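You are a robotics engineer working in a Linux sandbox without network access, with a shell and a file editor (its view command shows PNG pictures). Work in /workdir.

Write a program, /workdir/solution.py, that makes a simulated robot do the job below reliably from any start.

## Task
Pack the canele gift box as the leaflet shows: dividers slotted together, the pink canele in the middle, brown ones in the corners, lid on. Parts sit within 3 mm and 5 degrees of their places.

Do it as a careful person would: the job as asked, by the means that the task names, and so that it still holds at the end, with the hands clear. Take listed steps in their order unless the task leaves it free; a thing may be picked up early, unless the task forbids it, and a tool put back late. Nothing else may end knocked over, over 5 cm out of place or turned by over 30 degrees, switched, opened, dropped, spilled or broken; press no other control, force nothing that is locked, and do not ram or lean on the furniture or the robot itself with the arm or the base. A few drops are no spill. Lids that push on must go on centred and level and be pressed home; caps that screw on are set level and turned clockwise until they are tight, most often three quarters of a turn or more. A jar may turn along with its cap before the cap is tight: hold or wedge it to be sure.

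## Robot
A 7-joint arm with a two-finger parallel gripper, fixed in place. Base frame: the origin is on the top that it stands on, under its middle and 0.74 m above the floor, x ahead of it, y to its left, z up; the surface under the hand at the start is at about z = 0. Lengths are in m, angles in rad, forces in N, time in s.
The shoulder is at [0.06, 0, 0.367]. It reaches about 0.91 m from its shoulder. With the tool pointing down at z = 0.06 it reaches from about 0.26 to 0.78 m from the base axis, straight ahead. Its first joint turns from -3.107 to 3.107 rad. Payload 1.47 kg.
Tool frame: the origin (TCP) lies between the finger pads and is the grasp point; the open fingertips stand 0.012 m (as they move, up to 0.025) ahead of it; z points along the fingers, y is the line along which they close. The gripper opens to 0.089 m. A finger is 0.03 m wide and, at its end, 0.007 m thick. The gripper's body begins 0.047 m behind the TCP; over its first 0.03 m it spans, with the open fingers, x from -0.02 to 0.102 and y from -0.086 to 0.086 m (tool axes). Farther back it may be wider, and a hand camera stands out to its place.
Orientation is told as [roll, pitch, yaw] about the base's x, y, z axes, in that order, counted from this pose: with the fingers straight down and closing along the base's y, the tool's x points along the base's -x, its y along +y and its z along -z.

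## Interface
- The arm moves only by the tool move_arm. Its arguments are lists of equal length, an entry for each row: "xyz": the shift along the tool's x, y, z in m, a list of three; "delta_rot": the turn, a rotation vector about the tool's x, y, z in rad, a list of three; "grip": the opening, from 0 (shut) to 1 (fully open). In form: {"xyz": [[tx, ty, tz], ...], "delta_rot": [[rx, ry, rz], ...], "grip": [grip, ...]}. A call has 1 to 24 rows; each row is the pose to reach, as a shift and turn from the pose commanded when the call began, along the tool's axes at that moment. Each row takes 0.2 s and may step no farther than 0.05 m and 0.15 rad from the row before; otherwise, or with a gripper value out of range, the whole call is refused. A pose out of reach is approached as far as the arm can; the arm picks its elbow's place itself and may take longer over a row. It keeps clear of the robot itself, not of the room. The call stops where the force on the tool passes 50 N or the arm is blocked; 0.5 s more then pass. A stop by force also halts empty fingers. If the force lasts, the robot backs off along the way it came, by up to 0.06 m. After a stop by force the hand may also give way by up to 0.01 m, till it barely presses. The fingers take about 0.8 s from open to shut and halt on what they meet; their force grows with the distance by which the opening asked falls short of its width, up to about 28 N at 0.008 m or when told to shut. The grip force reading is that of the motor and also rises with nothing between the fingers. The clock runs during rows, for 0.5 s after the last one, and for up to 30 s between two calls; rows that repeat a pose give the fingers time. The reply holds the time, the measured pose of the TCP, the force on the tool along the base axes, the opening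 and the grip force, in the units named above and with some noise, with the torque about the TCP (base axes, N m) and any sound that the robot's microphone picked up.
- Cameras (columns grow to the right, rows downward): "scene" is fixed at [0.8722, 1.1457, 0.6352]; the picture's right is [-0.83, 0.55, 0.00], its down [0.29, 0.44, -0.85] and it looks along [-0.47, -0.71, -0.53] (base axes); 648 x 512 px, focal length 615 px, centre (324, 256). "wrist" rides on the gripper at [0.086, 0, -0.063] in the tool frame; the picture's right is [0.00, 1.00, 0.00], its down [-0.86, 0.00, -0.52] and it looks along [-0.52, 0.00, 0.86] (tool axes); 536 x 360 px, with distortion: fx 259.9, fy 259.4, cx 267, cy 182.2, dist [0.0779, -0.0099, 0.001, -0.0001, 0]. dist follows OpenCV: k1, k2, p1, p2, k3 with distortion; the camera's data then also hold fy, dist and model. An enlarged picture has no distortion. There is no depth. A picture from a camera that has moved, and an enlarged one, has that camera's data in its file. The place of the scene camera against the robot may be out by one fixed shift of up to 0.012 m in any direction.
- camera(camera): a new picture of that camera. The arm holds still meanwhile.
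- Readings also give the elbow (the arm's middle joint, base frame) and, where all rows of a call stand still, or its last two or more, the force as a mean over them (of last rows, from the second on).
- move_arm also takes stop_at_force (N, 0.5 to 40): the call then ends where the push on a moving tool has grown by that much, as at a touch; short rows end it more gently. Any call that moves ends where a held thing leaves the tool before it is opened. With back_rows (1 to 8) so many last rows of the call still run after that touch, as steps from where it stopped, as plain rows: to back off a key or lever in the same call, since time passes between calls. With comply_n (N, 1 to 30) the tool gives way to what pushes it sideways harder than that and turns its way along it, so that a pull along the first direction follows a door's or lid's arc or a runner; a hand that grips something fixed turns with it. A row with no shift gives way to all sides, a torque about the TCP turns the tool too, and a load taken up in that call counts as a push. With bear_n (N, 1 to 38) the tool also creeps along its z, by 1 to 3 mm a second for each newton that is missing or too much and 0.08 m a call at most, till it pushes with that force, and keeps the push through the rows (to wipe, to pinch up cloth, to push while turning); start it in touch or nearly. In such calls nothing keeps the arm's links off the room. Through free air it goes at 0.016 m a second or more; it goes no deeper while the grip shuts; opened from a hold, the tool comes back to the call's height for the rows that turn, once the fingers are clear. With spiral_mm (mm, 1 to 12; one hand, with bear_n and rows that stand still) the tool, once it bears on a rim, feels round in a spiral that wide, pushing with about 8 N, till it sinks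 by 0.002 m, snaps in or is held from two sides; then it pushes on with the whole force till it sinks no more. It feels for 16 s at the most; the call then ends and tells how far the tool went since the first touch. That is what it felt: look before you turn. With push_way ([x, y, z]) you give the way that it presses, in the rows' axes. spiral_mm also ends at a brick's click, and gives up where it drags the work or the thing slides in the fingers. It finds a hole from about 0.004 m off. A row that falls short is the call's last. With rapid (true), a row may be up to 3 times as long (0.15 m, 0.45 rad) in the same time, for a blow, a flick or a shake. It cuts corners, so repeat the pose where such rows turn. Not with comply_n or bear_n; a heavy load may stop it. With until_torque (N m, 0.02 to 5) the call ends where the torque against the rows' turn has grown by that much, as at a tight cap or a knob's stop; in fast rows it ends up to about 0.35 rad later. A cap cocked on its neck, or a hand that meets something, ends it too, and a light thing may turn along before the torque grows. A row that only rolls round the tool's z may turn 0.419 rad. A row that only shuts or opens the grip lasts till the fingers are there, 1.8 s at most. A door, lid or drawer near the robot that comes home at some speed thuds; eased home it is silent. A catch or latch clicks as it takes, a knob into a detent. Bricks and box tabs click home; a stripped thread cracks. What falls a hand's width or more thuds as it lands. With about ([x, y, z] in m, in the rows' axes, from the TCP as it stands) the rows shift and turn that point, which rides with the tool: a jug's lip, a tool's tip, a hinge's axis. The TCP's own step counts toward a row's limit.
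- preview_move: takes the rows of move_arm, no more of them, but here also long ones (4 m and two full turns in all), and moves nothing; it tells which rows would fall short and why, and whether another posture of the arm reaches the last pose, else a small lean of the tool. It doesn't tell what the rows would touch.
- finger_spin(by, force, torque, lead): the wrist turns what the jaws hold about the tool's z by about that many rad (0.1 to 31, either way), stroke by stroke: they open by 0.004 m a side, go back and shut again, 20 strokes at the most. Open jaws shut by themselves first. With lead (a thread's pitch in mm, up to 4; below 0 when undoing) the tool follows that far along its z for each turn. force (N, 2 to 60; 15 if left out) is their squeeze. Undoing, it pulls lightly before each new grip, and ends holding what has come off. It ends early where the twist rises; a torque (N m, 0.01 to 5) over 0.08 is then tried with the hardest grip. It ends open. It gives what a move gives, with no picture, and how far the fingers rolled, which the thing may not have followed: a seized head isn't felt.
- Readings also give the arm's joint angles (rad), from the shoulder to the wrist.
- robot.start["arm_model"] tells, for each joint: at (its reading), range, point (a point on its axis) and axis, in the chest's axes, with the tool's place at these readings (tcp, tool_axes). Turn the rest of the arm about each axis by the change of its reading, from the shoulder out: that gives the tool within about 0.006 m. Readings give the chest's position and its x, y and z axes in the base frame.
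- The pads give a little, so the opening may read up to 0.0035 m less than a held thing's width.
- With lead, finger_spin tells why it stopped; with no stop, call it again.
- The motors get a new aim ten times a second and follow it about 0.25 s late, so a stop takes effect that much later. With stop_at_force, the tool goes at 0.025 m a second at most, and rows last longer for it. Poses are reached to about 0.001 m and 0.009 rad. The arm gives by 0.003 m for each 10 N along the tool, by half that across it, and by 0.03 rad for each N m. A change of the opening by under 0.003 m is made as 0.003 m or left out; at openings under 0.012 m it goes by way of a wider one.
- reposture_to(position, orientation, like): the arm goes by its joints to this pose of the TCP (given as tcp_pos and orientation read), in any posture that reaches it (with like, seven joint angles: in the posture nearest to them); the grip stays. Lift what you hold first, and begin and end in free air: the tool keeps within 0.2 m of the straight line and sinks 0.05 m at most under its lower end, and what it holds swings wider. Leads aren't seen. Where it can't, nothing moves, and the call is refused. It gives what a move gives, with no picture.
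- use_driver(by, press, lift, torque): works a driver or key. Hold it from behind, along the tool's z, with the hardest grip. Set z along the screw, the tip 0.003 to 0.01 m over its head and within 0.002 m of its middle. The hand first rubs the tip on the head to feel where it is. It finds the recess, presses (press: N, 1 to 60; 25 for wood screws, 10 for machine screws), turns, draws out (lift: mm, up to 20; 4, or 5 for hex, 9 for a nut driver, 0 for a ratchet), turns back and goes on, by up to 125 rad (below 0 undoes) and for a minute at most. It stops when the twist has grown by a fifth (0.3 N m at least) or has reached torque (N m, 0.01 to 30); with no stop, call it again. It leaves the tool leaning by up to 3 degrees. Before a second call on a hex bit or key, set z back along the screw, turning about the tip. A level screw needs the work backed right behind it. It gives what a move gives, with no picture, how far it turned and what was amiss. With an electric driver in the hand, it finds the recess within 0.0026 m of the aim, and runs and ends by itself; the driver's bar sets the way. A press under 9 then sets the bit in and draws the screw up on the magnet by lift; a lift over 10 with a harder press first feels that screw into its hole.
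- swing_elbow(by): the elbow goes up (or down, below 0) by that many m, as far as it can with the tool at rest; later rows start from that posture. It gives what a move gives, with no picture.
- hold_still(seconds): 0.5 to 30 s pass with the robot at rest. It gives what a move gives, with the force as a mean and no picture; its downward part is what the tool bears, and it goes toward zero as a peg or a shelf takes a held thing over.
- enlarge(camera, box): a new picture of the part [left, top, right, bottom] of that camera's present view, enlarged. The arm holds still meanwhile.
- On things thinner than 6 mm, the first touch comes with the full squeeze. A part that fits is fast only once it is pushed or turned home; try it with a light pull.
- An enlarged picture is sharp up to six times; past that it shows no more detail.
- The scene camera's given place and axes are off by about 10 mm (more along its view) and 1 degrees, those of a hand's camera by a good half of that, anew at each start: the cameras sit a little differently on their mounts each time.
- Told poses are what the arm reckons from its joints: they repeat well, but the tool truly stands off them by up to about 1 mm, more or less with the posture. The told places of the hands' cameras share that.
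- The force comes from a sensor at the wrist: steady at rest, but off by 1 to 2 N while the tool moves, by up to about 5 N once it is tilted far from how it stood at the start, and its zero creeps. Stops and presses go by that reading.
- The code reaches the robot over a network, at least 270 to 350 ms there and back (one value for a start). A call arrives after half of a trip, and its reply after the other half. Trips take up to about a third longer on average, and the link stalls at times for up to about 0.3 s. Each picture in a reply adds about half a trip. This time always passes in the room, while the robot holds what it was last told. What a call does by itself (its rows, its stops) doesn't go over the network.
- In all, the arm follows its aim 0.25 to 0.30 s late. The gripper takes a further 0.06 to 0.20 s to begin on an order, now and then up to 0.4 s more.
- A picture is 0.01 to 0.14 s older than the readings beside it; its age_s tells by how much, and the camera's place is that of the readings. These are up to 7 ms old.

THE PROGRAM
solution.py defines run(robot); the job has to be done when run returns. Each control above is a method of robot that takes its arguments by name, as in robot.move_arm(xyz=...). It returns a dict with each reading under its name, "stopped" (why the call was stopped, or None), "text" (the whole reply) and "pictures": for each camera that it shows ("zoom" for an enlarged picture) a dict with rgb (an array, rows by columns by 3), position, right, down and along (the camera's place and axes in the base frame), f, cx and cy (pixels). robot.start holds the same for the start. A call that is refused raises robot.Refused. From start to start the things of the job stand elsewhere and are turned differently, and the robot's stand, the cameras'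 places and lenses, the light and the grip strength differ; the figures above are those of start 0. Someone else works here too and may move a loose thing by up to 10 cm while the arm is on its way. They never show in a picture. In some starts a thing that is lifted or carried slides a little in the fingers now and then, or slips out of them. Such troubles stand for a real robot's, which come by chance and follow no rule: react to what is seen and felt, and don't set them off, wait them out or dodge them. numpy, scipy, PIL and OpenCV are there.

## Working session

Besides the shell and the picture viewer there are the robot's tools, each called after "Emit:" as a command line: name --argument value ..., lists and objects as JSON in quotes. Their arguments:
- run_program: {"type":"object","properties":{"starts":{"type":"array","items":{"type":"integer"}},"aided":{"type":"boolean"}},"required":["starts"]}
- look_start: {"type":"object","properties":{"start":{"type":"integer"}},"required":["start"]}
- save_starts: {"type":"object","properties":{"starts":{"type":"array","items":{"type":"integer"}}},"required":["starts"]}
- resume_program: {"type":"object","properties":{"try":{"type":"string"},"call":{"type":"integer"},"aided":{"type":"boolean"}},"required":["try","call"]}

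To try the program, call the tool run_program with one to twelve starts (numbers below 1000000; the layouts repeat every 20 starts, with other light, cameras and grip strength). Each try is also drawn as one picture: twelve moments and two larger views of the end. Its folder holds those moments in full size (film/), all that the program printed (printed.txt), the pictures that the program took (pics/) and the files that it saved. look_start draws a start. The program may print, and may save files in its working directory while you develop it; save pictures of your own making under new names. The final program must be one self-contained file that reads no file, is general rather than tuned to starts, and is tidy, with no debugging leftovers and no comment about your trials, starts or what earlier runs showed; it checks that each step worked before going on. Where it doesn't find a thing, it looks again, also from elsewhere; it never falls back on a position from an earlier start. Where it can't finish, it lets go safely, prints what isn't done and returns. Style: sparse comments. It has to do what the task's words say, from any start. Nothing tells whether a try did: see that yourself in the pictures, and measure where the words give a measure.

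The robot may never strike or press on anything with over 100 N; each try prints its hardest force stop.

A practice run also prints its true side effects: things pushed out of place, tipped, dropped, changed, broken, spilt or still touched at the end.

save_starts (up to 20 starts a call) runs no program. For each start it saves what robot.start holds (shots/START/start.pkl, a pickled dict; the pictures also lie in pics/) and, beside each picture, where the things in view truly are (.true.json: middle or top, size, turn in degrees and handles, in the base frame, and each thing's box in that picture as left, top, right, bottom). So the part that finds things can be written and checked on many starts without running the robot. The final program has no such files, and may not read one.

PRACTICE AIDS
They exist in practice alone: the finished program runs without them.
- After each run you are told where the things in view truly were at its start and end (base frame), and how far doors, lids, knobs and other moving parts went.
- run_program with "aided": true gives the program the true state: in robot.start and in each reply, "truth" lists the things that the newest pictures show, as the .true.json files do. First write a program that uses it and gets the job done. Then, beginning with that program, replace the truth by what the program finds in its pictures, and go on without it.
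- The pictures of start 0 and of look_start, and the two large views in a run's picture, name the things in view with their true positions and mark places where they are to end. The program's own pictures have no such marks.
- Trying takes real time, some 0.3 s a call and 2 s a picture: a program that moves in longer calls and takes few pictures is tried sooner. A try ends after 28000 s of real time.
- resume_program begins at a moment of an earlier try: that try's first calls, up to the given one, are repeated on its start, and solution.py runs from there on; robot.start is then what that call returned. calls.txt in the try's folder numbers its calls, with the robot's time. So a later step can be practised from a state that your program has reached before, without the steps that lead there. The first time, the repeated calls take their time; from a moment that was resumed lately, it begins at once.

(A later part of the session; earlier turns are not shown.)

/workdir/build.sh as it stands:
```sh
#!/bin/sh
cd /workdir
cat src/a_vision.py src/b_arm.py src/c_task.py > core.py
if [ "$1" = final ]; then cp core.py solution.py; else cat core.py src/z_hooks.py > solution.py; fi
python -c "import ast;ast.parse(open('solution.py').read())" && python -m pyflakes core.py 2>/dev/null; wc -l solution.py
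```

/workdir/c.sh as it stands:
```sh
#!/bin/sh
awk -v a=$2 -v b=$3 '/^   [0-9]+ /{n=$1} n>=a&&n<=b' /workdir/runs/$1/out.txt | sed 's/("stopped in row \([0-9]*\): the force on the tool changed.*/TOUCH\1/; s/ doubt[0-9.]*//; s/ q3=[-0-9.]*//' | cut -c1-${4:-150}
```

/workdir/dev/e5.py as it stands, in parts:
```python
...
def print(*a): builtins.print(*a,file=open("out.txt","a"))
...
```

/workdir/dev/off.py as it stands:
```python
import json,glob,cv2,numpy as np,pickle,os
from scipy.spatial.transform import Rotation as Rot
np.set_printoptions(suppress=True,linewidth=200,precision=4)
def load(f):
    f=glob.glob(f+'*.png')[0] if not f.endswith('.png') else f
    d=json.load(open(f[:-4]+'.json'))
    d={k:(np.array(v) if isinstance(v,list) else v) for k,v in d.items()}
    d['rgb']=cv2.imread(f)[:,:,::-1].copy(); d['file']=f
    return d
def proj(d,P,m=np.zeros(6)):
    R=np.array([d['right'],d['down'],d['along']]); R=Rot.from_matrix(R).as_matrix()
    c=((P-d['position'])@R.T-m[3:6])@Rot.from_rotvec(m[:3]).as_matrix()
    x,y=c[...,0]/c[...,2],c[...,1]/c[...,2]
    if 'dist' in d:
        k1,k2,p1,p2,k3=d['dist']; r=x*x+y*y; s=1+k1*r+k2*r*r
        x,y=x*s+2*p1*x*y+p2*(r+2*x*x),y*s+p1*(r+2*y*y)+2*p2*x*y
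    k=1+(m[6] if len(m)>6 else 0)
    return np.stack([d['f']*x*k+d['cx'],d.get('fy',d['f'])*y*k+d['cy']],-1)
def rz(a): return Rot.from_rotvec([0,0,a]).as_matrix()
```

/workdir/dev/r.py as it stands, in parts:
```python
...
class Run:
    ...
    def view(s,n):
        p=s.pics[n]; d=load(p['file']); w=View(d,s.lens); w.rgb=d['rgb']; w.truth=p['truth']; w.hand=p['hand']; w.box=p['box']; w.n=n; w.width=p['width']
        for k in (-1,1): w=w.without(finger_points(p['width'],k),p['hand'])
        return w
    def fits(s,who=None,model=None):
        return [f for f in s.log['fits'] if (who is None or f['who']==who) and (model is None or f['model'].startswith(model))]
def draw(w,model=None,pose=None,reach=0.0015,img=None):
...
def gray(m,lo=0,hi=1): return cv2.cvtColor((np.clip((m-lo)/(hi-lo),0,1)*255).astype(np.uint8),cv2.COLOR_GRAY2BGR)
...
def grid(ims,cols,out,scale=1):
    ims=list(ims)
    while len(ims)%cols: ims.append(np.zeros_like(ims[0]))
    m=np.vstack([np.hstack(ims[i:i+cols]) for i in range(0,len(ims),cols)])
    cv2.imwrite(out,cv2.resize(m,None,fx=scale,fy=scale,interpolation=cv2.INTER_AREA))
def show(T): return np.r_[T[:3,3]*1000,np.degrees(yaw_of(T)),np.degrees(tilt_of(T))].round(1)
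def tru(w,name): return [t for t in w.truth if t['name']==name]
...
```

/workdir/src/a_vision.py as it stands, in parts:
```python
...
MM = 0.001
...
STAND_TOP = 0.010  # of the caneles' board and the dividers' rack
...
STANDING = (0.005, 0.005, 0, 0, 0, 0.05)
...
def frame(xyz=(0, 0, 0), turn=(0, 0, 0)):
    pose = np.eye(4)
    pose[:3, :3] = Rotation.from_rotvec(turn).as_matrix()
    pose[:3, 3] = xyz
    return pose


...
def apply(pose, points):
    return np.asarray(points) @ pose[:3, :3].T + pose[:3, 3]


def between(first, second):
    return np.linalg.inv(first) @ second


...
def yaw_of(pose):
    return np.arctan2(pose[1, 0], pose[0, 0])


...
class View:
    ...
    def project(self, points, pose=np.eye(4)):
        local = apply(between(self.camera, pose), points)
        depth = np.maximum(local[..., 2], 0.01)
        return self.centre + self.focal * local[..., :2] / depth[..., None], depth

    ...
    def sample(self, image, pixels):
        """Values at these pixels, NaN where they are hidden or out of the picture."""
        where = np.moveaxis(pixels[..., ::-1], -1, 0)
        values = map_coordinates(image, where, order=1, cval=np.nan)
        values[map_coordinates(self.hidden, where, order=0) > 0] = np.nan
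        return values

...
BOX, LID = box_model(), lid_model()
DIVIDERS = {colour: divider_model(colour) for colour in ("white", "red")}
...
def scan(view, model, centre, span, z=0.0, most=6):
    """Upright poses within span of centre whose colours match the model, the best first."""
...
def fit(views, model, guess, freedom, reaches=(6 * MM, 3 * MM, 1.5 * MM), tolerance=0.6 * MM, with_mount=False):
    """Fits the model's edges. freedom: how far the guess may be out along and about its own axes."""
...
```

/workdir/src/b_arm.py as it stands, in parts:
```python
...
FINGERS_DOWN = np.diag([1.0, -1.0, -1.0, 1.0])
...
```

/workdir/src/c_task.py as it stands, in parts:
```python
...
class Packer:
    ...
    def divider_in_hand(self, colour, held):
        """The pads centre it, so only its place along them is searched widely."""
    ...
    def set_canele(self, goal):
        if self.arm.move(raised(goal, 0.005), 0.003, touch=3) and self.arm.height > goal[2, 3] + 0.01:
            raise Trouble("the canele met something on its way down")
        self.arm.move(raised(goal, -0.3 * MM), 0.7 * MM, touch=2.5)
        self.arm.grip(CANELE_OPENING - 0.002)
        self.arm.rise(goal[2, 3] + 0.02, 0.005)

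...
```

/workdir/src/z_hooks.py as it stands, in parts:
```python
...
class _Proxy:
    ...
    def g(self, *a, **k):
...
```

```bash
cd /workdir && sed -i 's/and self.arm.height > goal\[2, 3\] + 0.01:/and self.arm.height > goal[2, 3] + 0.014:/' src/c_task.py && ./build.sh && cd dev && cat > d8.py <<'E'
from r import *
np.set_printoptions(suppress=True,linewidth=200,precision=2)
class Fake(Packer):
    def __init__(s): pass
    def look(s,points=None): return s.w
class A: pass
rows=[]
for name in ['018_start%d'%k for k in (20,22,23,24,28,33,39,46)]:
    R=Run(name); fits=R.log['fits']
    for i,f in enumerate(fits):
        if f['who']!='divider_in_hand' or not any(g['who']=='fetch_divider' for g in fits[max(0,i-3):i]): continue
        w=R.view(f['n'][0]); P=Fake(); P.w=w; P.arm=A(); P.arm.pose=w.hand
        held=between(w.hand,f['guess']); h=frame((held[0,3],0,held[2,3]))@FINGERS_DOWN
        try: r=P.divider_in_hand(f['model'][4:],h)
        except Trouble as e: print(name,f['n'],e); continue
        pose=w.hand@r; mid=apply(pose,(0,0,.013)); t=min(tru(w,'box divider'),key=lambda t:np.linalg.norm(t['centre']-mid))
        box=[x for x in fits[:i] if x['model']=='box'][-1]['pose']; eb=box[:3,3]+(0,0,.016)-tru(w,'paulownia box')[0]['centre']
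        rows.append(np.r_[((mid-t['centre']-eb)@pose[:3,:3]*1000)[:2],np.degrees(yaw_of(between(h,r)))])
rows=np.array(rows); print(len(rows),rows.mean(0),rows.std(0),abs(rows).max(0))
E
python d8.py
```

```text
1315 solution.py
018_start46 [26] the divider is not in the fingers as it was
018_start46 [54] the divider is not in the fingers as it was
018_start46 [72] the divider is not in the fingers as it was
018_start46 [90] the divider is not in the fingers as it was
28 [-0.07 -0.07  0.11] [0.51 0.44 0.17] [0.95 0.94 0.43]
```

Emit:
run_program --starts '[31,38,59,43]' --aided true

```text
start 31: the program ran to its end; ended at 203 s after 115 calls; force stops 0; side effects: none; picture: runs/019_start31/film.png
truly, at the start (base frame, m): paulownia box middle [0.402, 0.385, 0.016], turned 95.0 degrees; box divider middle [0.386, 0.53, 0.023], turned 173.0 degrees; box divider middle [0.39, 0.564, 0.023], turned 173.0 degrees; box divider middle [0.394, 0.598, 0.023], turned 173.0 degrees; box divider middle [0.398, 0.632, 0.023], turned 173.0 degrees; plain canele middle [0.325, 0.055, 0.029], turned 90.0 degrees; plain canele middle [0.325, 0.13, 0.029], turned 107.0 degrees; plain canele middle [0.325, 0.205, 0.029], turned 124.0 degrees; plain canele middle [0.4, 0.055, 0.029], turned 141.0 degrees; matcha canele middle [0.4, 0.13, 0.029], turned 158.0 degrees; matcha canele middle [0.4, 0.205, 0.029], turned 175.0 degrees; matcha canele middle [0.456, -0.023, 0.017], turned 165.0 degrees; matcha canele middle [0.475, 0.13, 0.029], turned -151.0 degrees; berry canele middle [0.475, 0.205, 0.029], turned -134.0 degrees; wooden box lid middle [0.407, 0.77, 0.036], turned 92.0 degrees; canele board middle [0.4, 0.13, 0.005], turned 90.0 degrees
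truly, at the end (base frame, m): paulownia box middle [0.402, 0.385, 0.016], turned 95.0 degrees; box divider middle [0.429, 0.387, 0.019], turned -85.0 degrees; box divider middle [0.375, 0.382, 0.019], turned -85.0 degrees; box divider middle [0.394, 0.598, 0.023], turned 173.0 degrees; box divider middle [0.405, 0.358, 0.019], turned -175.0 degrees; plain canele middle [0.325, 0.055, 0.029], turned 90.0 degrees; plain canele middle [0.325, 0.13, 0.029], turned 107.0 degrees; plain canele middle [0.325, 0.205, 0.029], turned 124.0 degrees; plain canele middle [0.4, 0.055, 0.029], turned 141.0 degrees; matcha canele middle [0.4, 0.13, 0.029], turned 158.0 degrees; matcha canele middle [0.4, 0.205, 0.029], turned 175.0 degrees; matcha canele middle [0.456, -0.023, 0.017], turned 165.0 degrees; matcha canele middle [0.475, 0.13, 0.029], turned -151.0 degrees; berry canele middle [0.475, 0.205, 0.029], turned -134.0 degrees; wooden box lid middle [0.407, 0.77, 0.036], turned 92.0 degrees; divider board middle [0.392, 0.581, 0.01], turned 83.0 degrees
T 81 pack_divider the hand fell short of its goal
T 89 pack_divider the hand fell short of its goal
T 97 pack_divider the hand fell short of its goal
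T 106 pack_divider the hand fell short of its goal
T 114 pack_divider the hand fell short of its goal
Stopped, as the hand fell short of its goal. Not done: a red divider, a pink canele, a green canele, a green canele, a green canele, a green canele, a brown canele, a brown canele, a brown canele, a brown canele, the check of the caneles, the lid.
off  calls 115

start 38: the program ran to its end; ended at 497 s after 313 calls; force stops 0; side effects: none; picture: runs/019_start38/film.png
truly, at the start (base frame, m): paulownia box middle [0.285, 0.379, 0.016], turned 77.0 degrees; box divider middle [0.294, 0.539, 0.023], turned -174.0 degrees; box divider middle [0.29, 0.573, 0.023], turned -174.0 degrees; box divider middle [0.287, 0.607, 0.023], turned -174.0 degrees; box divider middle [0.283, 0.641, 0.023], turned -174.0 degrees; plain canele middle [0.234, 0.035, 0.029], turned -57.0 degrees; plain canele middle [0.225, 0.13, 0.029], turned 107.0 degrees; plain canele middle [0.225, 0.205, 0.029], turned 124.0 degrees; plain canele middle [0.3, 0.055, 0.029], turned 141.0 degrees; matcha canele middle [0.3, 0.13, 0.029], turned 158.0 degrees; matcha canele middle [0.3, 0.205, 0.029], turned 175.0 degrees; matcha canele middle [0.367, 0.001, 0.024], turned -130.0 degrees; matcha canele middle [0.375, 0.13, 0.029], turned -151.0 degrees; berry canele middle [0.375, 0.205, 0.029], turned -134.0 degrees; wooden box lid middle [0.298, 0.784, 0.036], turned 90.0 degrees; canele box leaflet middle [0.061, 0.431, 0.133], turned 91.0 degrees
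truly, at the end (base frame, m): paulownia box middle [0.284, 0.378, 0.016], turned 78.0 degrees; box divider middle [0.311, 0.371, 0.019], turned -102.0 degrees; box divider middle [0.258, 0.383, 0.019], turned -102.0 degrees; box divider middle [0.278, 0.351, 0.019], turned 168.0 degrees; box divider middle [0.29, 0.404, 0.019], turned 168.0 degrees; plain canele middle [0.234, 0.035, 0.029], turned -57.0 degrees; plain canele middle [0.243, 0.442, 0.025], turned 107.0 degrees; plain canele middle [0.349, 0.42, 0.025], turned 123.0 degrees; plain canele middle [0.3, 0.055, 0.029], turned 141.0 degrees; matcha canele middle [0.337, 0.366, 0.025], turned 157.0 degrees; matcha canele middle [0.296, 0.43, 0.025], turned 175.0 degrees; matcha canele middle [0.273, 0.323, 0.025], turned -53.0 degrees; matcha canele middle [0.23, 0.389, 0.025], turned -150.0 degrees; berry canele middle [0.284, 0.378, 0.025], turned -134.0 degrees; wooden box lid middle [0.298, 0.784, 0.036], turned 90.0 degrees; divider board middle [0.289, 0.588, 0.01], turned 95.0 degrees
T 82 pack_divider the divider is not in the fingers as it was
, CANELE_OPENING) > 0 and self.arm.reaches(raised(hand, lift), hand):
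                                                    ~~~~~~~~~~~~~~~~^^^^^^^^^^^^^^^^^^^^^^^^^^
  File "solution.py", line 579, in reaches
    return "would fall short" not in self.robot.preview_move(**self.rows(poses))
                                     ~~~~~~~~~~~~~~~~~~~~~~~^^^^^^^^^^^^^^^^^^^^
  File "solution.py", line 1268, in call
    if "would fall short" in r: _log("     preview short:", r[:160].replace("\n", " "))
                                                            ~^^^^^^
KeyError: slice(None, 160, None)

off  calls 313

start 59: the program ran to its end; ended at 525 s after 342 calls; force stops 0; side effects: none; picture: runs/019_start59/film.png
truly, at the start (base frame, m): paulownia box middle [0.326, 0.381, 0.016], turned 99.0 degrees; box divider middle [0.276, 0.535, 0.023], turned -177.0 degrees; box divider middle [0.274, 0.569, 0.023], turned -177.0 degrees; box divider middle [0.272, 0.603, 0.023], turned -177.0 degrees; box divider middle [0.271, 0.637, 0.023], turned -177.0 degrees; plain canele middle [0.225, 0.055, 0.029], turned 90.0 degrees; plain canele middle [0.225, 0.13, 0.029], turned 107.0 degrees; plain canele middle [0.225, 0.205, 0.029], turned 124.0 degrees; plain canele middle [0.3, 0.055, 0.029], turned 141.0 degrees; matcha canele middle [0.3, 0.13, 0.029], turned 158.0 degrees; matcha canele middle [0.3, 0.205, 0.029], turned 175.0 degrees; matcha canele middle [0.367, 0.02, 0.029], turned 115.0 degrees; matcha canele middle [0.375, 0.13, 0.029], turned -151.0 degrees; berry canele middle [0.375, 0.205, 0.029], turned -134.0 degrees; wooden box lid middle [0.227, 0.786, 0.036], turned 95.0 degrees; canele board middle [0.3, 0.13, 0.005], turned 90.0 degrees
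truly, at the end (base frame, m): paulownia box middle [0.326, 0.38, 0.016], turned 99.0 degrees; box divider middle [0.352, 0.384, 0.019], turned -80.0 degrees; box divider middle [0.299, 0.375, 0.019], turned -81.0 degrees; box divider middle [0.331, 0.353, 0.019], turned -171.0 degrees; box divider middle [0.321, 0.407, 0.019], turned -171.0 degrees; plain canele middle [0.225, 0.055, 0.029], turned 90.0 degrees; plain canele middle [0.263, 0.424, 0.025], turned 107.0 degrees; plain canele middle [0.37, 0.444, 0.025], turned 123.0 degrees; plain canele middle [0.39, 0.334, 0.025], turned 141.0 degrees; matcha canele middle [0.38, 0.389, 0.025], turned 158.0 degrees; matcha canele middle [0.317, 0.434, 0.025], turned -141.0 degrees; matcha canele middle [0.335, 0.324, 0.025], turned 114.0 degrees; matcha canele middle [0.274, 0.371, 0.025], turned -154.0 degrees; berry canele middle [0.325, 0.38, 0.025], turned -134.0 degrees; wooden box lid middle [0.227, 0.786, 0.036], turned 95.0 degrees; canele board middle [0.3, 0.13, 0.005], turned 90.0 degrees
T 135 pack_canele the green canele is not clearly seen
, CANELE_OPENING) > 0 and self.arm.reaches(raised(hand, lift), hand):
                                                    ~~~~~~~~~~~~~~~~^^^^^^^^^^^^^^^^^^^^^^^^^^
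  File "solution.py", line 579, in reaches
    return "would fall short" not in self.robot.preview_move(**self.rows(poses))
                                     ~~~~~~~~~~~~~~~~~~~~~~~^^^^^^^^^^^^^^^^^^^^
  File "solution.py", line 1268, in call
    if "would fall short" in r: _log("     preview short:", r[:160].replace("\n", " "))
                                                            ~^^^^^^
KeyError: slice(None, 160, None)

off 1.6 calls 342

start 43: the program ran to its end; ended at 565 s after 346 calls; force stops 0; side effects: none; picture: runs/019_start43/film.png
truly, at the start (base frame, m): paulownia box middle [0.392, 0.363, 0.016], turned 92.0 degrees; box divider middle [0.4, 0.524, 0.023], turned -180.0 degrees; box divider middle [0.4, 0.558, 0.023], turned -180.0 degrees; box divider middle [0.4, 0.592, 0.023], turned -180.0 degrees; box divider middle [0.4, 0.626, 0.023], turned -180.0 degrees; plain canele middle [0.325, 0.055, 0.029], turned 90.0 degrees; plain canele middle [0.325, 0.13, 0.029], turned 107.0 degrees; plain canele middle [0.325, 0.205, 0.029], turned 124.0 degrees; plain canele middle [0.4, 0.055, 0.029], turned 141.0 degrees; matcha canele middle [0.4, 0.13, 0.029], turned 158.0 degrees; matcha canele middle [0.4, 0.205, 0.029], turned 175.0 degrees; matcha canele middle [0.467, 0.019, 0.029], turned 25.0 degrees; matcha canele middle [0.475, 0.13, 0.029], turned -151.0 degrees; berry canele middle [0.475, 0.205, 0.029], turned -134.0 degrees; wooden box lid middle [0.351, 0.786, 0.036], turned -166.0 degrees; canele board middle [0.4, 0.13, 0.005], turned 90.0 degrees
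truly, at the end (base frame, m): paulownia box middle [0.393, 0.364, 0.016], turned 93.0 degrees; wooden box lid middle [0.394, 0.364, 0.042], turned -177.0 degrees; canele box leaflet middle [0.157, 0.421, 0.133], turned 90.0 degrees; divider board middle [0.4, 0.573, 0.01], turned 90.0 degrees; canele board middle [0.4, 0.13, 0.005], turned 90.0 degrees
The gift box is packed.
off 1.1 1.1 0.5 0.6 0.9 0.6 0.9 0.9 0.6 calls 346
```

```bash
cd /workdir && sed -i 's/r\[:160\].replace/r["text"][:200].replace/' src/z_hooks.py; ./c.sh 019_start31 74 82 330; echo; ./c.sh 019_start38 74 83 170; echo; ./c.sh 019_start59 124 136 170 | awk 'NR<14 || NR>26'
```

```text
   74 move t142 [407.  358.1 100.1] F[-0.2, 0.1, 0.0] w12.7/13.0 g0.1  
   75 move t143 [341.7 379.7 191.4] F[-0.6, 0.3, -0.4] w88.7/88.8 g0.1  
     fit#76 track_box box [401.7 385.5 0.0 y5.0 t0.0] d[0.6 0.4 0. ] m1.00 n52 err [-0.3  0.5  0. ] tyaw 95.0 ttilt 0
     fit#76 divider_sits div-red [404.1 358.1 6.0 y5.1 t0.0] d[-0. -0.  0.] m0.67 n35 err [-0.9  0.1  0. ] tyaw -175.0 ttilt 0
STEP pack_divider red
   77 move t146 [356.5 557.6 244.2] F[-0.5, 0.1, 0.1] w88.7/88.8 g0.0  
   79 move t148 [349.5 543.1 247.7] F[-0.6, 0.0, 0.3] w88.7/88.8 g0.1  
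   81 move t151 [387.7 685.2 157.1] F[-0.4, 0.1, 0.0] w18.0/18.0 g0.1  (None, ['out of reach, approached as far as the arm can: row 5 (row 5: the arm is stretched; short by 0.032 m and 0.07 rad)'])
TROUBLE pack_divider the hand fell short of its goal call 81
   82 move t152 [387.8 685.2 157.1] F[-0.3, 0.0, -0.1] w30.0/30.0 g0.1  
STEP pack_divider red

   74 move t134 [306.5 642.6  99.3] F[-0.2, -0.2, -0.2] w18.0/18.0 g0.1  
     fit#75 fetch_divider div-red [292.1 641.0 10.0 y5.4 t0.0] d[ 2.4 -0.5  0. ] m0.71 n37 err [ 8.1  1.  -0. ] tyaw -174.0 ttilt 0
   76 move t137 [297.1 642.2  68.6] F[-0.3, 0.0, 0.1] w18.0/18.0 g0.1  
   77 move t140 [296.6 640.6  46.6] F[-0.1, -0.2, 0.1] w18.0/18.0 g0.1 touch5 
   78 move t141 [296.6 640.5  45.8] F[-0.1, 0.0, 0.1] w2.7/0.0 g25.2  
   79 move t143 [295.7 640.5  89.3] F[-0.4, 0.0, -0.1] w2.7/0.0 g25.5  
   80 move t146 [315.  399.4 101.3] F[-0.2, -0.2, -0.3] w2.7/0.0 g25.1  
     fit#81 track_box box [284.4 378.2 0.0 y-12.7 t0.0] d[-0.4  0.1  0. ] m0.96 n45 err [0.4 0.2 0. ] tyaw 78.0 ttilt 0
     fit#82 divider_in_hand div-red [310.7 400.6 65.5 y-12.7 t0.2] d[-0.   0.3  0. ] m0.58 n11 err [ 8.6 -1.4 -0.5] tyaw 168.0 ttilt 0
     fit#82 divider_in_hand div-red [309.1 400.9 65.5 y-12.7 t0.2] d[-1.6  0.   0. ] m0.68 n13 err [ 7.1 -1.1 -0.5] tyaw 168.0 ttilt 0
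     fit#82 divider_in_hand div-red [309.2 401.0 65.5 y-12.7 t0.2] d[0.  0.1 0. ] m0.68 n13 err [ 7.1 -1.  -0.5] tyaw 168.0 ttilt 0
TROUBLE pack_divider the divider is not in the fingers as it was call 82
   83 move t148 [314.8 399.6 106.5] F[-0.1, -0.1, -0.1] w2.7/0.0 g25.3  

   125 move t213 [340.6 199.8 255.8] F[-0.1, 0.0, 0.4] w88.5/88.8 g0.1  
   128 move t215 [247.  211.  111.5] F[-0.2, -0.2, 0.1] w43.5/43.0 g0.0  
   131 move t219 [284.7 206.1 101.4] F[-0.1, -0.3, 0.2] w43.5/43.0 g0.0  
     fit#132 locate_canele can-green [300.8 204.8 8.2 y0.0 t0.0] d[ 2.9 -4.1 -1.8] m0.37 n23 err [-49.2  30.8  -2.3] tyaw 175.0 ttilt 0
     fit#132 locate_canele can-green [300.9 204.9 8.1 y0.0 t0.0] d[ 0.1  0.  -0. ] m0.39 n24 err [-49.1  30.8  -2.4] tyaw 175.0 ttilt 0
     fit#132 locate_canele can-green [300.9 204.8 10.0 y0.0 t0.0] d[ 0.1 -0.1  0. ] m0.27 n17 err [-49.1  30.8  -0.5] tyaw 175.0 ttilt 0
   134 move t222 [296.1 205.5 118.5] F[-0.4, 0.1, 0.0] w43.5/43.0 g0.0  
     fit#135 locate_canele can-green [299.4 205.4 7.7 y0.7 t3.3] d[-1.4 -6.8  0.8] m0.23 n23 err [-50.6  31.   -2.8] tyaw 175.0 ttilt 0
     fit#135 locate_canele can-green [299.1 204.8 7.7 y0.6 t3.7] d[ 3.6 -5.4  0.5] m0.24 n24 err [-50.7  30.8  -2.9] tyaw 175.0 ttilt 0
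     fit#135 locate_canele can-green [299.5 204.3 10.1 y0.2 t2.5] d[ 5.2 -0.5  2.7] m0.22 n22 err [-50.8  30.6  -0.5] tyaw 175.0 ttilt 0
     fit#135 locate_canele can-green [299.4 203.2 7.1 y0.0 t4.6] d[ 4.1  3.9 -0.3] m0.20 n20 err [-50.7  30.4  -3.4] tyaw 175.0 ttilt 0
     fit#135 locate_canele can-green [299.3 203.5 8.3 y-0.7 t4.0] d[-1.5  5.9  1.1] m0.22 n22 err [-50.7  30.3  -2.2] tyaw 175.0 ttilt 0
     fit#135 locate_canele can-green [300.9 204.3 9.6 y-0.1 t0.8] d[-4.7  4.2  2.6] m0.21 n21 err [-50.1  30.6  -0.9] tyaw 175.0 ttilt 0
```

```bash
cd /workdir && for r in 31 38 59 43; do echo == $r; awk '/^STEP/{printf "\n%s %s: ", $2,$3} /touch[35] \(/{gsub(/[][]/," "); printf "%s ", $6}' runs/019_start$r/out.txt | grep divider | cut -c1-200 | tr '\n' '|'; echo; grep canele_in_cell runs/019_start$r/out.txt | awk 'NR%2==1' | sed 's/.*can-\([a-z]*\).*\] d\(\[[^]]*\]\) \(m[0-9.]*\).*err \(\[[^]]*\]\).*/\1 d\2 \3 e\4/' | tr '\n' '|'; echo; done; awk '/STEP stand_canele/{p=1} p&&c++<26' runs/019_start38/out.txt | cut -c1-150; grep -B24 -m1 "STEP stand_canele" runs/019_start38/out.txt | grep fit# | cut -c1-170
```

```text
== 31
pack_divider white: 43. |pack_divider white: 64.1 66.5 64. 42.9 |pack_divider red: 42.6 |pack_divider red: |pack_divider red: |pack_divider red: |pack_divider red: |pack_divider red: |

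== 38
pack_divider white: 42.7 |pack_divider white: 43. |pack_divider red: 42.5 |pack_divider red: 53.1 |pack_divider red: 65.9 65.8 42.2 |
pink d[ 0.3 -0.2  0. ] m1.00 e[ 1.  -0.9 -0.5]|green d[ 1.  -0.9  0. ] m0.96 e[ 1.  -0.1 -0.5]|green d[-0.  -0.8  0. ] m1.00 e[ 1.1 -1.2 -0.5]|green d[-1.1  0.2  0. ] m0.96 e[ 0.4 -0.5 -0.5]|green d[ 0.9 -0.7  0. ] m1.00 e[ 0.4 -0.2 -0.5]|brown d[-0.3 -1.3  0. ] m0.58 e[ 0.4 -1.9 -0.5]|    pose = self.canele_in_cell(colour, place)|
== 59
pack_divider white: 42.8 |pack_divider white: 64. 63.2 63.1 42.5 |pack_divider red: 43.5 |pack_divider red: 64.7 64.2 42.8 |
pink d[-0.7  0.2  0. ] m1.00 e[ 0.8  0.5 -0.5]|green d[ 0.4 -0.2  0. ] m1.00 e[ 1.   0.5 -0.5]|green d[-0.  -0.3  0. ] m1.00 e[ 0.6 -0.1 -0.5]|green d[-3.  -0.9  0. ] m0.96 e[ 0.3  0.1 -0.5]|green d[ 1.1 -0.9  0. ] m0.96 e[ 1.2 -0.3 -0.5]|green d[ 0.1 -1.2  0. ] m1.00 e[ 1.2  0.4 -0.5]|brown d[-1.2  0.4  0. ] m0.75 e[ 0.4 -0.5 -0.5]|brown d[ 0.9 -1.1  0. ] m0.83 e[ 0.7  0.3 -0.5]|brown d[ 1.6 -0.   0. ] m0.83 e[ 0.7  1.4 -0.5]|
== 43
pack_divider white: 42.7 |pack_divider white: 64.2 43.4 |pack_divider red: 42.3 |pack_divider red: 66.5 43.1 |
pink d[ 0.4 -0.3  0. ] m1.00 e[-0.3 -0.1 -0.5]|green d[0.3 0.2 0. ] m0.92 e[ 0.4  0.1 -0.5]|green d[ 0.3 -0.4  0. ] m1.00 e[ 0.8 -0.4 -0.5]|green d[ 0.3 -0.4  0. ] m0.79 e[ 0.6  0.3 -0.5]|green d[0.4 0.4 0. ] m0.92 e[ 0.3 -0.3 -0.5]|brown d[-0.  -0.4  0. ] m0.58 e[-0.1 -0.8 -0.5]|brown d[ 0.5 -0.2  0. ] m0.96 e[-0.5 -0.2 -0.5]|brown d[-0.4  0.5  0. ] m0.79 e[-0.2  0.2 -0.5]|brown d[-0.5 -0.   0. ] m0.92 e[-0.1  0.7 -0.5]|
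STEP stand_canele green
   230 move t365 [366.5 -11.3  79.1] F[-0.2, 0.0, 0.0] w43.2/43.0 g0.1 q3=-0.91  
   231 move t369 [366.5 -10.9  55. ] F[-0.2, 0.2, 0.0] w43.2/43.0 g0.1 q3=-0.79 touch3 
   232 move t370 [366.5 -11.2  55.1] F[-0.4, 0.2, 0.2] w32.5/29.7 g6.9 q3=-0.78  
   233 move t373 [366.2 -10.8 124.7] F[-0.4, 0.3, -0.6] w32.5/29.7 g7.0 q3=-1.16  
   235 move t378 [373.2 205.5 131. ] F[-0.2, 0.1, -0.1] w32.5/29.7 g7.3 q3=-0.88  
   236 move t380 [374.  205.5  81.1] F[0.0, 0.1, 0.0] w32.5/29.7 g7.3 q3=-0.55  
   237 move t382 [374.6 205.3  66.2] F[-0.3, 0.2, 0.0] w32.5/29.7 g6.9 q3=-0.47 touch3 
   238 move t384 [373.6 204.9  61.8] F[-0.5, 0.2, 0.5] w32.5/29.7 g8.0 q3=-0.45 touch2.5 ("stopped in row 8: the force on the tool changed by as much 
   239 move t386 [373.7 204.9  61.7] F[-0.4, 0.3, 0.2] w41.7/41.0 g0.1 q3=-0.45  
   240 move t387 [373.6 204.9  81.5] F[0.0, 0.2, 0.2] w41.7/41.0 g0.1 q3=-0.56  
   241 move t388 [373.3 204.8 119.6] F[0.2, 0.2, 0.1] w41.7/41.0 g0.0 q3=-0.83  
   243 move t390 [317.2 216.8 111.6] F[-0.1, 0.1, 0.1] w41.7/43.0 g0.0 q3=-1.37  
   246 move t393 [360.6 207.6 101.7] F[-0.2, 0.1, 0.1] w41.7/43.0 g0.0 q3=-0.44  
     fit#247 locate_canele can-green [374.7 203.8 10.1 y0.0 t0.0] d[ 1.5 -0.9  0.1] m0.85 n53 doubt0.16 err [-0.3 -0.2 -0.4] tyaw -51.0 ttilt 0
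     fit#247 locate_canele can-green [374.2 203.8 10.1 y-0.0 t1.3] d[-0.6 -0.   0.1] m0.89 n55 doubt0.47 err [-0.4 -0.2 -0.4] tyaw -51.0 ttilt 0
     fit#247 locate_canele can-green [374.7 203.8 10.0 y0.0 t0.0] d[-0. -0.  0.] m0.85 n53 doubt0.13 err [-0.3 -0.2 -0.5] tyaw -51.0 ttilt 0
   249 move t395 [374.4 204.1  76.6] F[-0.3, 0.2, 0.2] w41.7/43.0 g0.0 q3=-0.42  
   250 move t398 [375.1 204.   60.8] F[-0.1, 0.1, 0.1] w41.7/43.0 g0.1 q3=-0.35 touch3 
   251 move t399 [374.9 203.8  61. ] F[-0.2, 0.1, 0.4] w32.0/29.7 g8.0 q3=-0.35  
   252 move t401 [374.3 204.  110.2] F[-0.2, 0.3, -0.1] w32.0/29.7 g7.0 q3=-0.54  
   253 move t404 [293.4 318.5 111.2] F[0.0, 0.2, 0.0] w32.0/29.7 g7.6 q3=-0.47  
     fit#254 track_box box [284.6 377.5 0.0 y-12.5 t0.0] d[-0.9  0.7  0. ] m0.92 n44 doubt0.10 err [ 0.6 -0.5 -0. ] tyaw 78.0 ttilt 0
   255 move t406 [272.7 323.5 101.1] F[-0.1, 0.3, -0.1] w32.0/29.7 g7.3 q3=-0.43  
   256 move t409 [273.1 323.7  61.9] F[-0.2, 0.2, -0.2] w32.0/29.7 g7.6 q3=-0.30 touch3 
   257 move t412 [272.6 323.6  56.9] F[-0.2, 0.3, 0.7] w32.0/29.7 g7.5 q3=-0.29 touch2.5 ("stopped in row 8: the force on the tool changed by as much 
     fit#225 locate_canele can-green [367.5 3.0 9.5 y0.0 t0.0] d[-0.3 -2.1 -0.5] m0.44 n27 doubt0.21 err [0.5 2.  4. ] tyaw -130.0 ttilt 22
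     fit#225 locate_canele can-green [367.3 6.8 7.1 y-0.1 t21.6] d[-0.2  3.8 -2.4] m0.92 n68 doubt0.21 err [ 0.1 -1.   0.3] tyaw -130.0 ttilt 22
     fit#225 locate_canele can-green [367.4 3.8 10.0 y0.0 t0.0] d[-0.   0.7  0. ] m0.40 n25 doubt0.17 err [0.4 2.8 4.5] tyaw -130.0 ttilt 22
     fit#228 locate_canele can-green [367.0 7.2 7.0 y-0.1 t22.7] d[-0.4 -4.4 -2.4] m0.89 n98 doubt0.17 err [-0.1 -1.   0.1] tyaw -130.0 ttilt 22
     fit#228 locate_canele can-green [366.9 7.1 7.0 y-2.9 t22.4] d[ 5.4 -1.9 -2.1] m0.90 n99 doubt0.16 err [-0.1 -1.   0.1] tyaw -130.0 ttilt 22
     fit#228 locate_canele can-green [366.4 6.0 8.7 y-1.9 t16.4] d[6.6 2.9 0.3] m0.49 n54 doubt0.21 err [1.8 0.3 2.5] tyaw -130.0 ttilt 22
     fit#228 locate_canele can-green [366.4 -5.5 12.7 y2.0 t19.6] d[ 3.5 -3.9  1.8] m0.46 n51 doubt0.22 err [-0.  -0.3  6.2] tyaw -130.0 ttilt 22
     fit#228 locate_canele can-green [366.2 -6.3 8.1 y-0.9 t21.7] d[-1.2 -0.8 -3.5] m0.41 n46 doubt0.27 err [-0.  -0.5  1.3] tyaw -130.0 ttilt 22
     fit#228 locate_canele can-green [366.9 5.3 6.8 y0.3 t2.5] d[-6.3  8.  -0.3] m0.39 n39 doubt0.32 err [0.  3.5 1.3] tyaw -130.0 ttilt 22
     fit#228 locate_canele can-green [367.3 7.0 7.2 y4.1 t22.5] d[-8.3  4.  -0.5] m0.94 n103 doubt0.17 err [-0.  -1.   0.3] tyaw -130.0 ttilt 22
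     fit#228 locate_canele can-green [367.2 7.2 7.2 y2.7 t22.8] d[-6.2 -1.8 -1.8] m0.92 n101 doubt0.17 err [-0.1 -1.   0.2] tyaw -130.0 ttilt 22
     fit#228 locate_canele can-green [368.5 20.4 30.1 y-4.0 t96.8] d[1.1 2.1 1.1] m0.38 n42 doubt0.43 err [0.2 1.1 3.9] tyaw -130.0 ttilt 22
     fit#228 locate_canele can-green [355.2 15.8 29.2 y46.6 t101.1] d[-0.6  1.1  0.8] m0.31 n35 doubt0.38 err [-1.3 -0.   1.6] tyaw -130.0 ttilt 22
     fit#228 locate_canele can-green [346.9 1.1 19.5 y-176.3 t95.2] d[ 8.6 -1.9 -2.1] m0.38 n41 doubt0.53 err [-1.8  2.5 -6.2] tyaw -130.0 ttilt 22
     fit#228 locate_canele can-green [351.0 -7.8 17.0 y-48.5 t83.0] d[ 5.  10.6 -0.8] m0.32 n36 doubt0.50 err [-0.9  1.6 -4.8] tyaw -130.0 ttilt 22
     fit#228 locate_canele can-green [368.0 -16.2 23.5 y3.9 t78.3] d[ 0.5  4.5 -0.8] m0.30 n34 doubt0.61 err [-0.3  0.8  3.3] tyaw -130.0 ttilt 22
     fit#228 locate_canele can-green [379.8 -10.1 15.3 y31.4 t75.7] d[-9.4  8.6  0.5] m0.29 n33 doubt0.43 err [ 0.1  1.5 -4.1] tyaw -130.0 ttilt 22
     fit#228 locate_canele can-green [387.5 1.8 27.0 y-176.9 t92.6] d[-1.  -1.3 -1.6] m0.45 n50 doubt0.35 err [ 2.2 -1.2  2.1] tyaw -130.0 ttilt 22
     fit#228 locate_canele can-green [383.3 12.7 28.5 y-55.3 t94.1] d[ 3.4 -2.8  0.5] m0.33 n37 doubt0.46 err [1.9 0.1 3.2] tyaw -130.0 ttilt 22
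     fit#228 locate_canele can-green [367.3 -1.8 35.0 y0.0 t166.9] d[-0.2  4.8 11.6] m0.52 n50 doubt0.22 err [ 0.2  1.5 -7. ] tyaw -130.0 ttilt 22
```

```bash
cd /workdir/dev && cat > d9.py <<'E'
from r import *
from scipy.ndimage import map_coordinates as mc
np.set_printoptions(suppress=True,linewidth=200,precision=2)
# brightness profile across the ribs' tops, seen by the two low calibration views
ys=np.arange(-0.008,0.008,0.0001)
res=[]
for name in ['019_start%d'%k for k in (31,38,59,43)]+['018_start%d'%k for k in (20,22,23,24)]:
    R=Run(name); ns=[n for n,p in R.pics.items() if 'get_bearings' in p['who']][-2:]
    box=[p['box'] for n,p in R.pics.items() if n>ns[-1]][0]
    row=[]
    for y0 in (0.0275,-0.0275):
        est=[]
        for n in ns:
            w=R.view(n); cam=between(box,w.camera)[:3,3]
            z=0.028; 
            xs=np.linspace(0.0782,0.0792,4)
            P=np.array([[(x,y0+y,z) for y in ys] for x in xs]); pr=w.sample(w.light,w.project(P,box)[0]).mean(0)
            t=np.exp(-((abs(ys[40:-40,None]-ys[None])-0.0037)/0.0009)**2)
            c=ys[40:-40][(t@pr/t.sum(1)).argmax()]
            est.append((y0+c,(y0+c-cam[1])/(cam[2]-z)))
        (a,sa),(b,sb)=est; dz=(a-b)/(sa-sb); row+= [(a-sa*dz)*1000,(z+dz)*1000]
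    res.append(row); print(name,np.array(row))
print(np.median(res,0))
ims=[]
R=Run('019_start38')
for n in (75,82):
    f=[f for f in R.log['fits'] if f['n']==[n]][-1]; w=R.view(n)
    ims+=[draw(w,DIVIDERS['red'],f['pose']),gray(w.maps['red'])]
R=Run('019_start31')
for n in (78,80):
    w=R.view(n); im=draw(w); spot=np.array([.39,.6,0])
    for pose in scan(w,DIVIDERS['red'],spot,0.2,STAND_TOP):
        im=draw(w,DIVIDERS['red'],pose,img=im); print(n,show(pose),fit([w],DIVIDERS['red'],pose,STANDING,(0.004,0.002),MM).match)
    print('lids',[show(p) for p in scan(w,LID,spot,0.3,most=2)])
    ims+=[im,gray(w.maps['red'])]
grid([cv2.resize(i,(536,357)) for i in ims],4,'/workdir/m1.png',0.9)
E
python d9.py
```

```text
019_start31 [ 26.58  27.57 -27.48  27.79]
019_start38 [ 26.89  27.79 -26.97  27.58]
019_start59 [ 26.7   26.64 -27.33  28.89]
019_start43 [ 26.4   28.8  -27.58  27.8 ]
018_start20 [ 26.17  29.64 -27.36  28.83]
018_start22 [ 26.6   28.   -27.29  27.58]
018_start23 [ 26.41  28.61 -27.46  28.61]
018_start24 [ 26.96  26.74 -27.25  27.37]
[ 26.59  27.9  -27.34  27.79]
78 [409.5 708.   10.   91.5   0. ] 0.25
78 [408.  763.5  10.   91.5   0. ] 0.4117647058823529
78 [351.  775.5  10.    1.5   0. ] 0.22448979591836735
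lids [array([405., 771.,   0.,   3.,   0.])]
80 [408.  765.   10.   91.5   0. ] 0.5454545454545454
lids []
```

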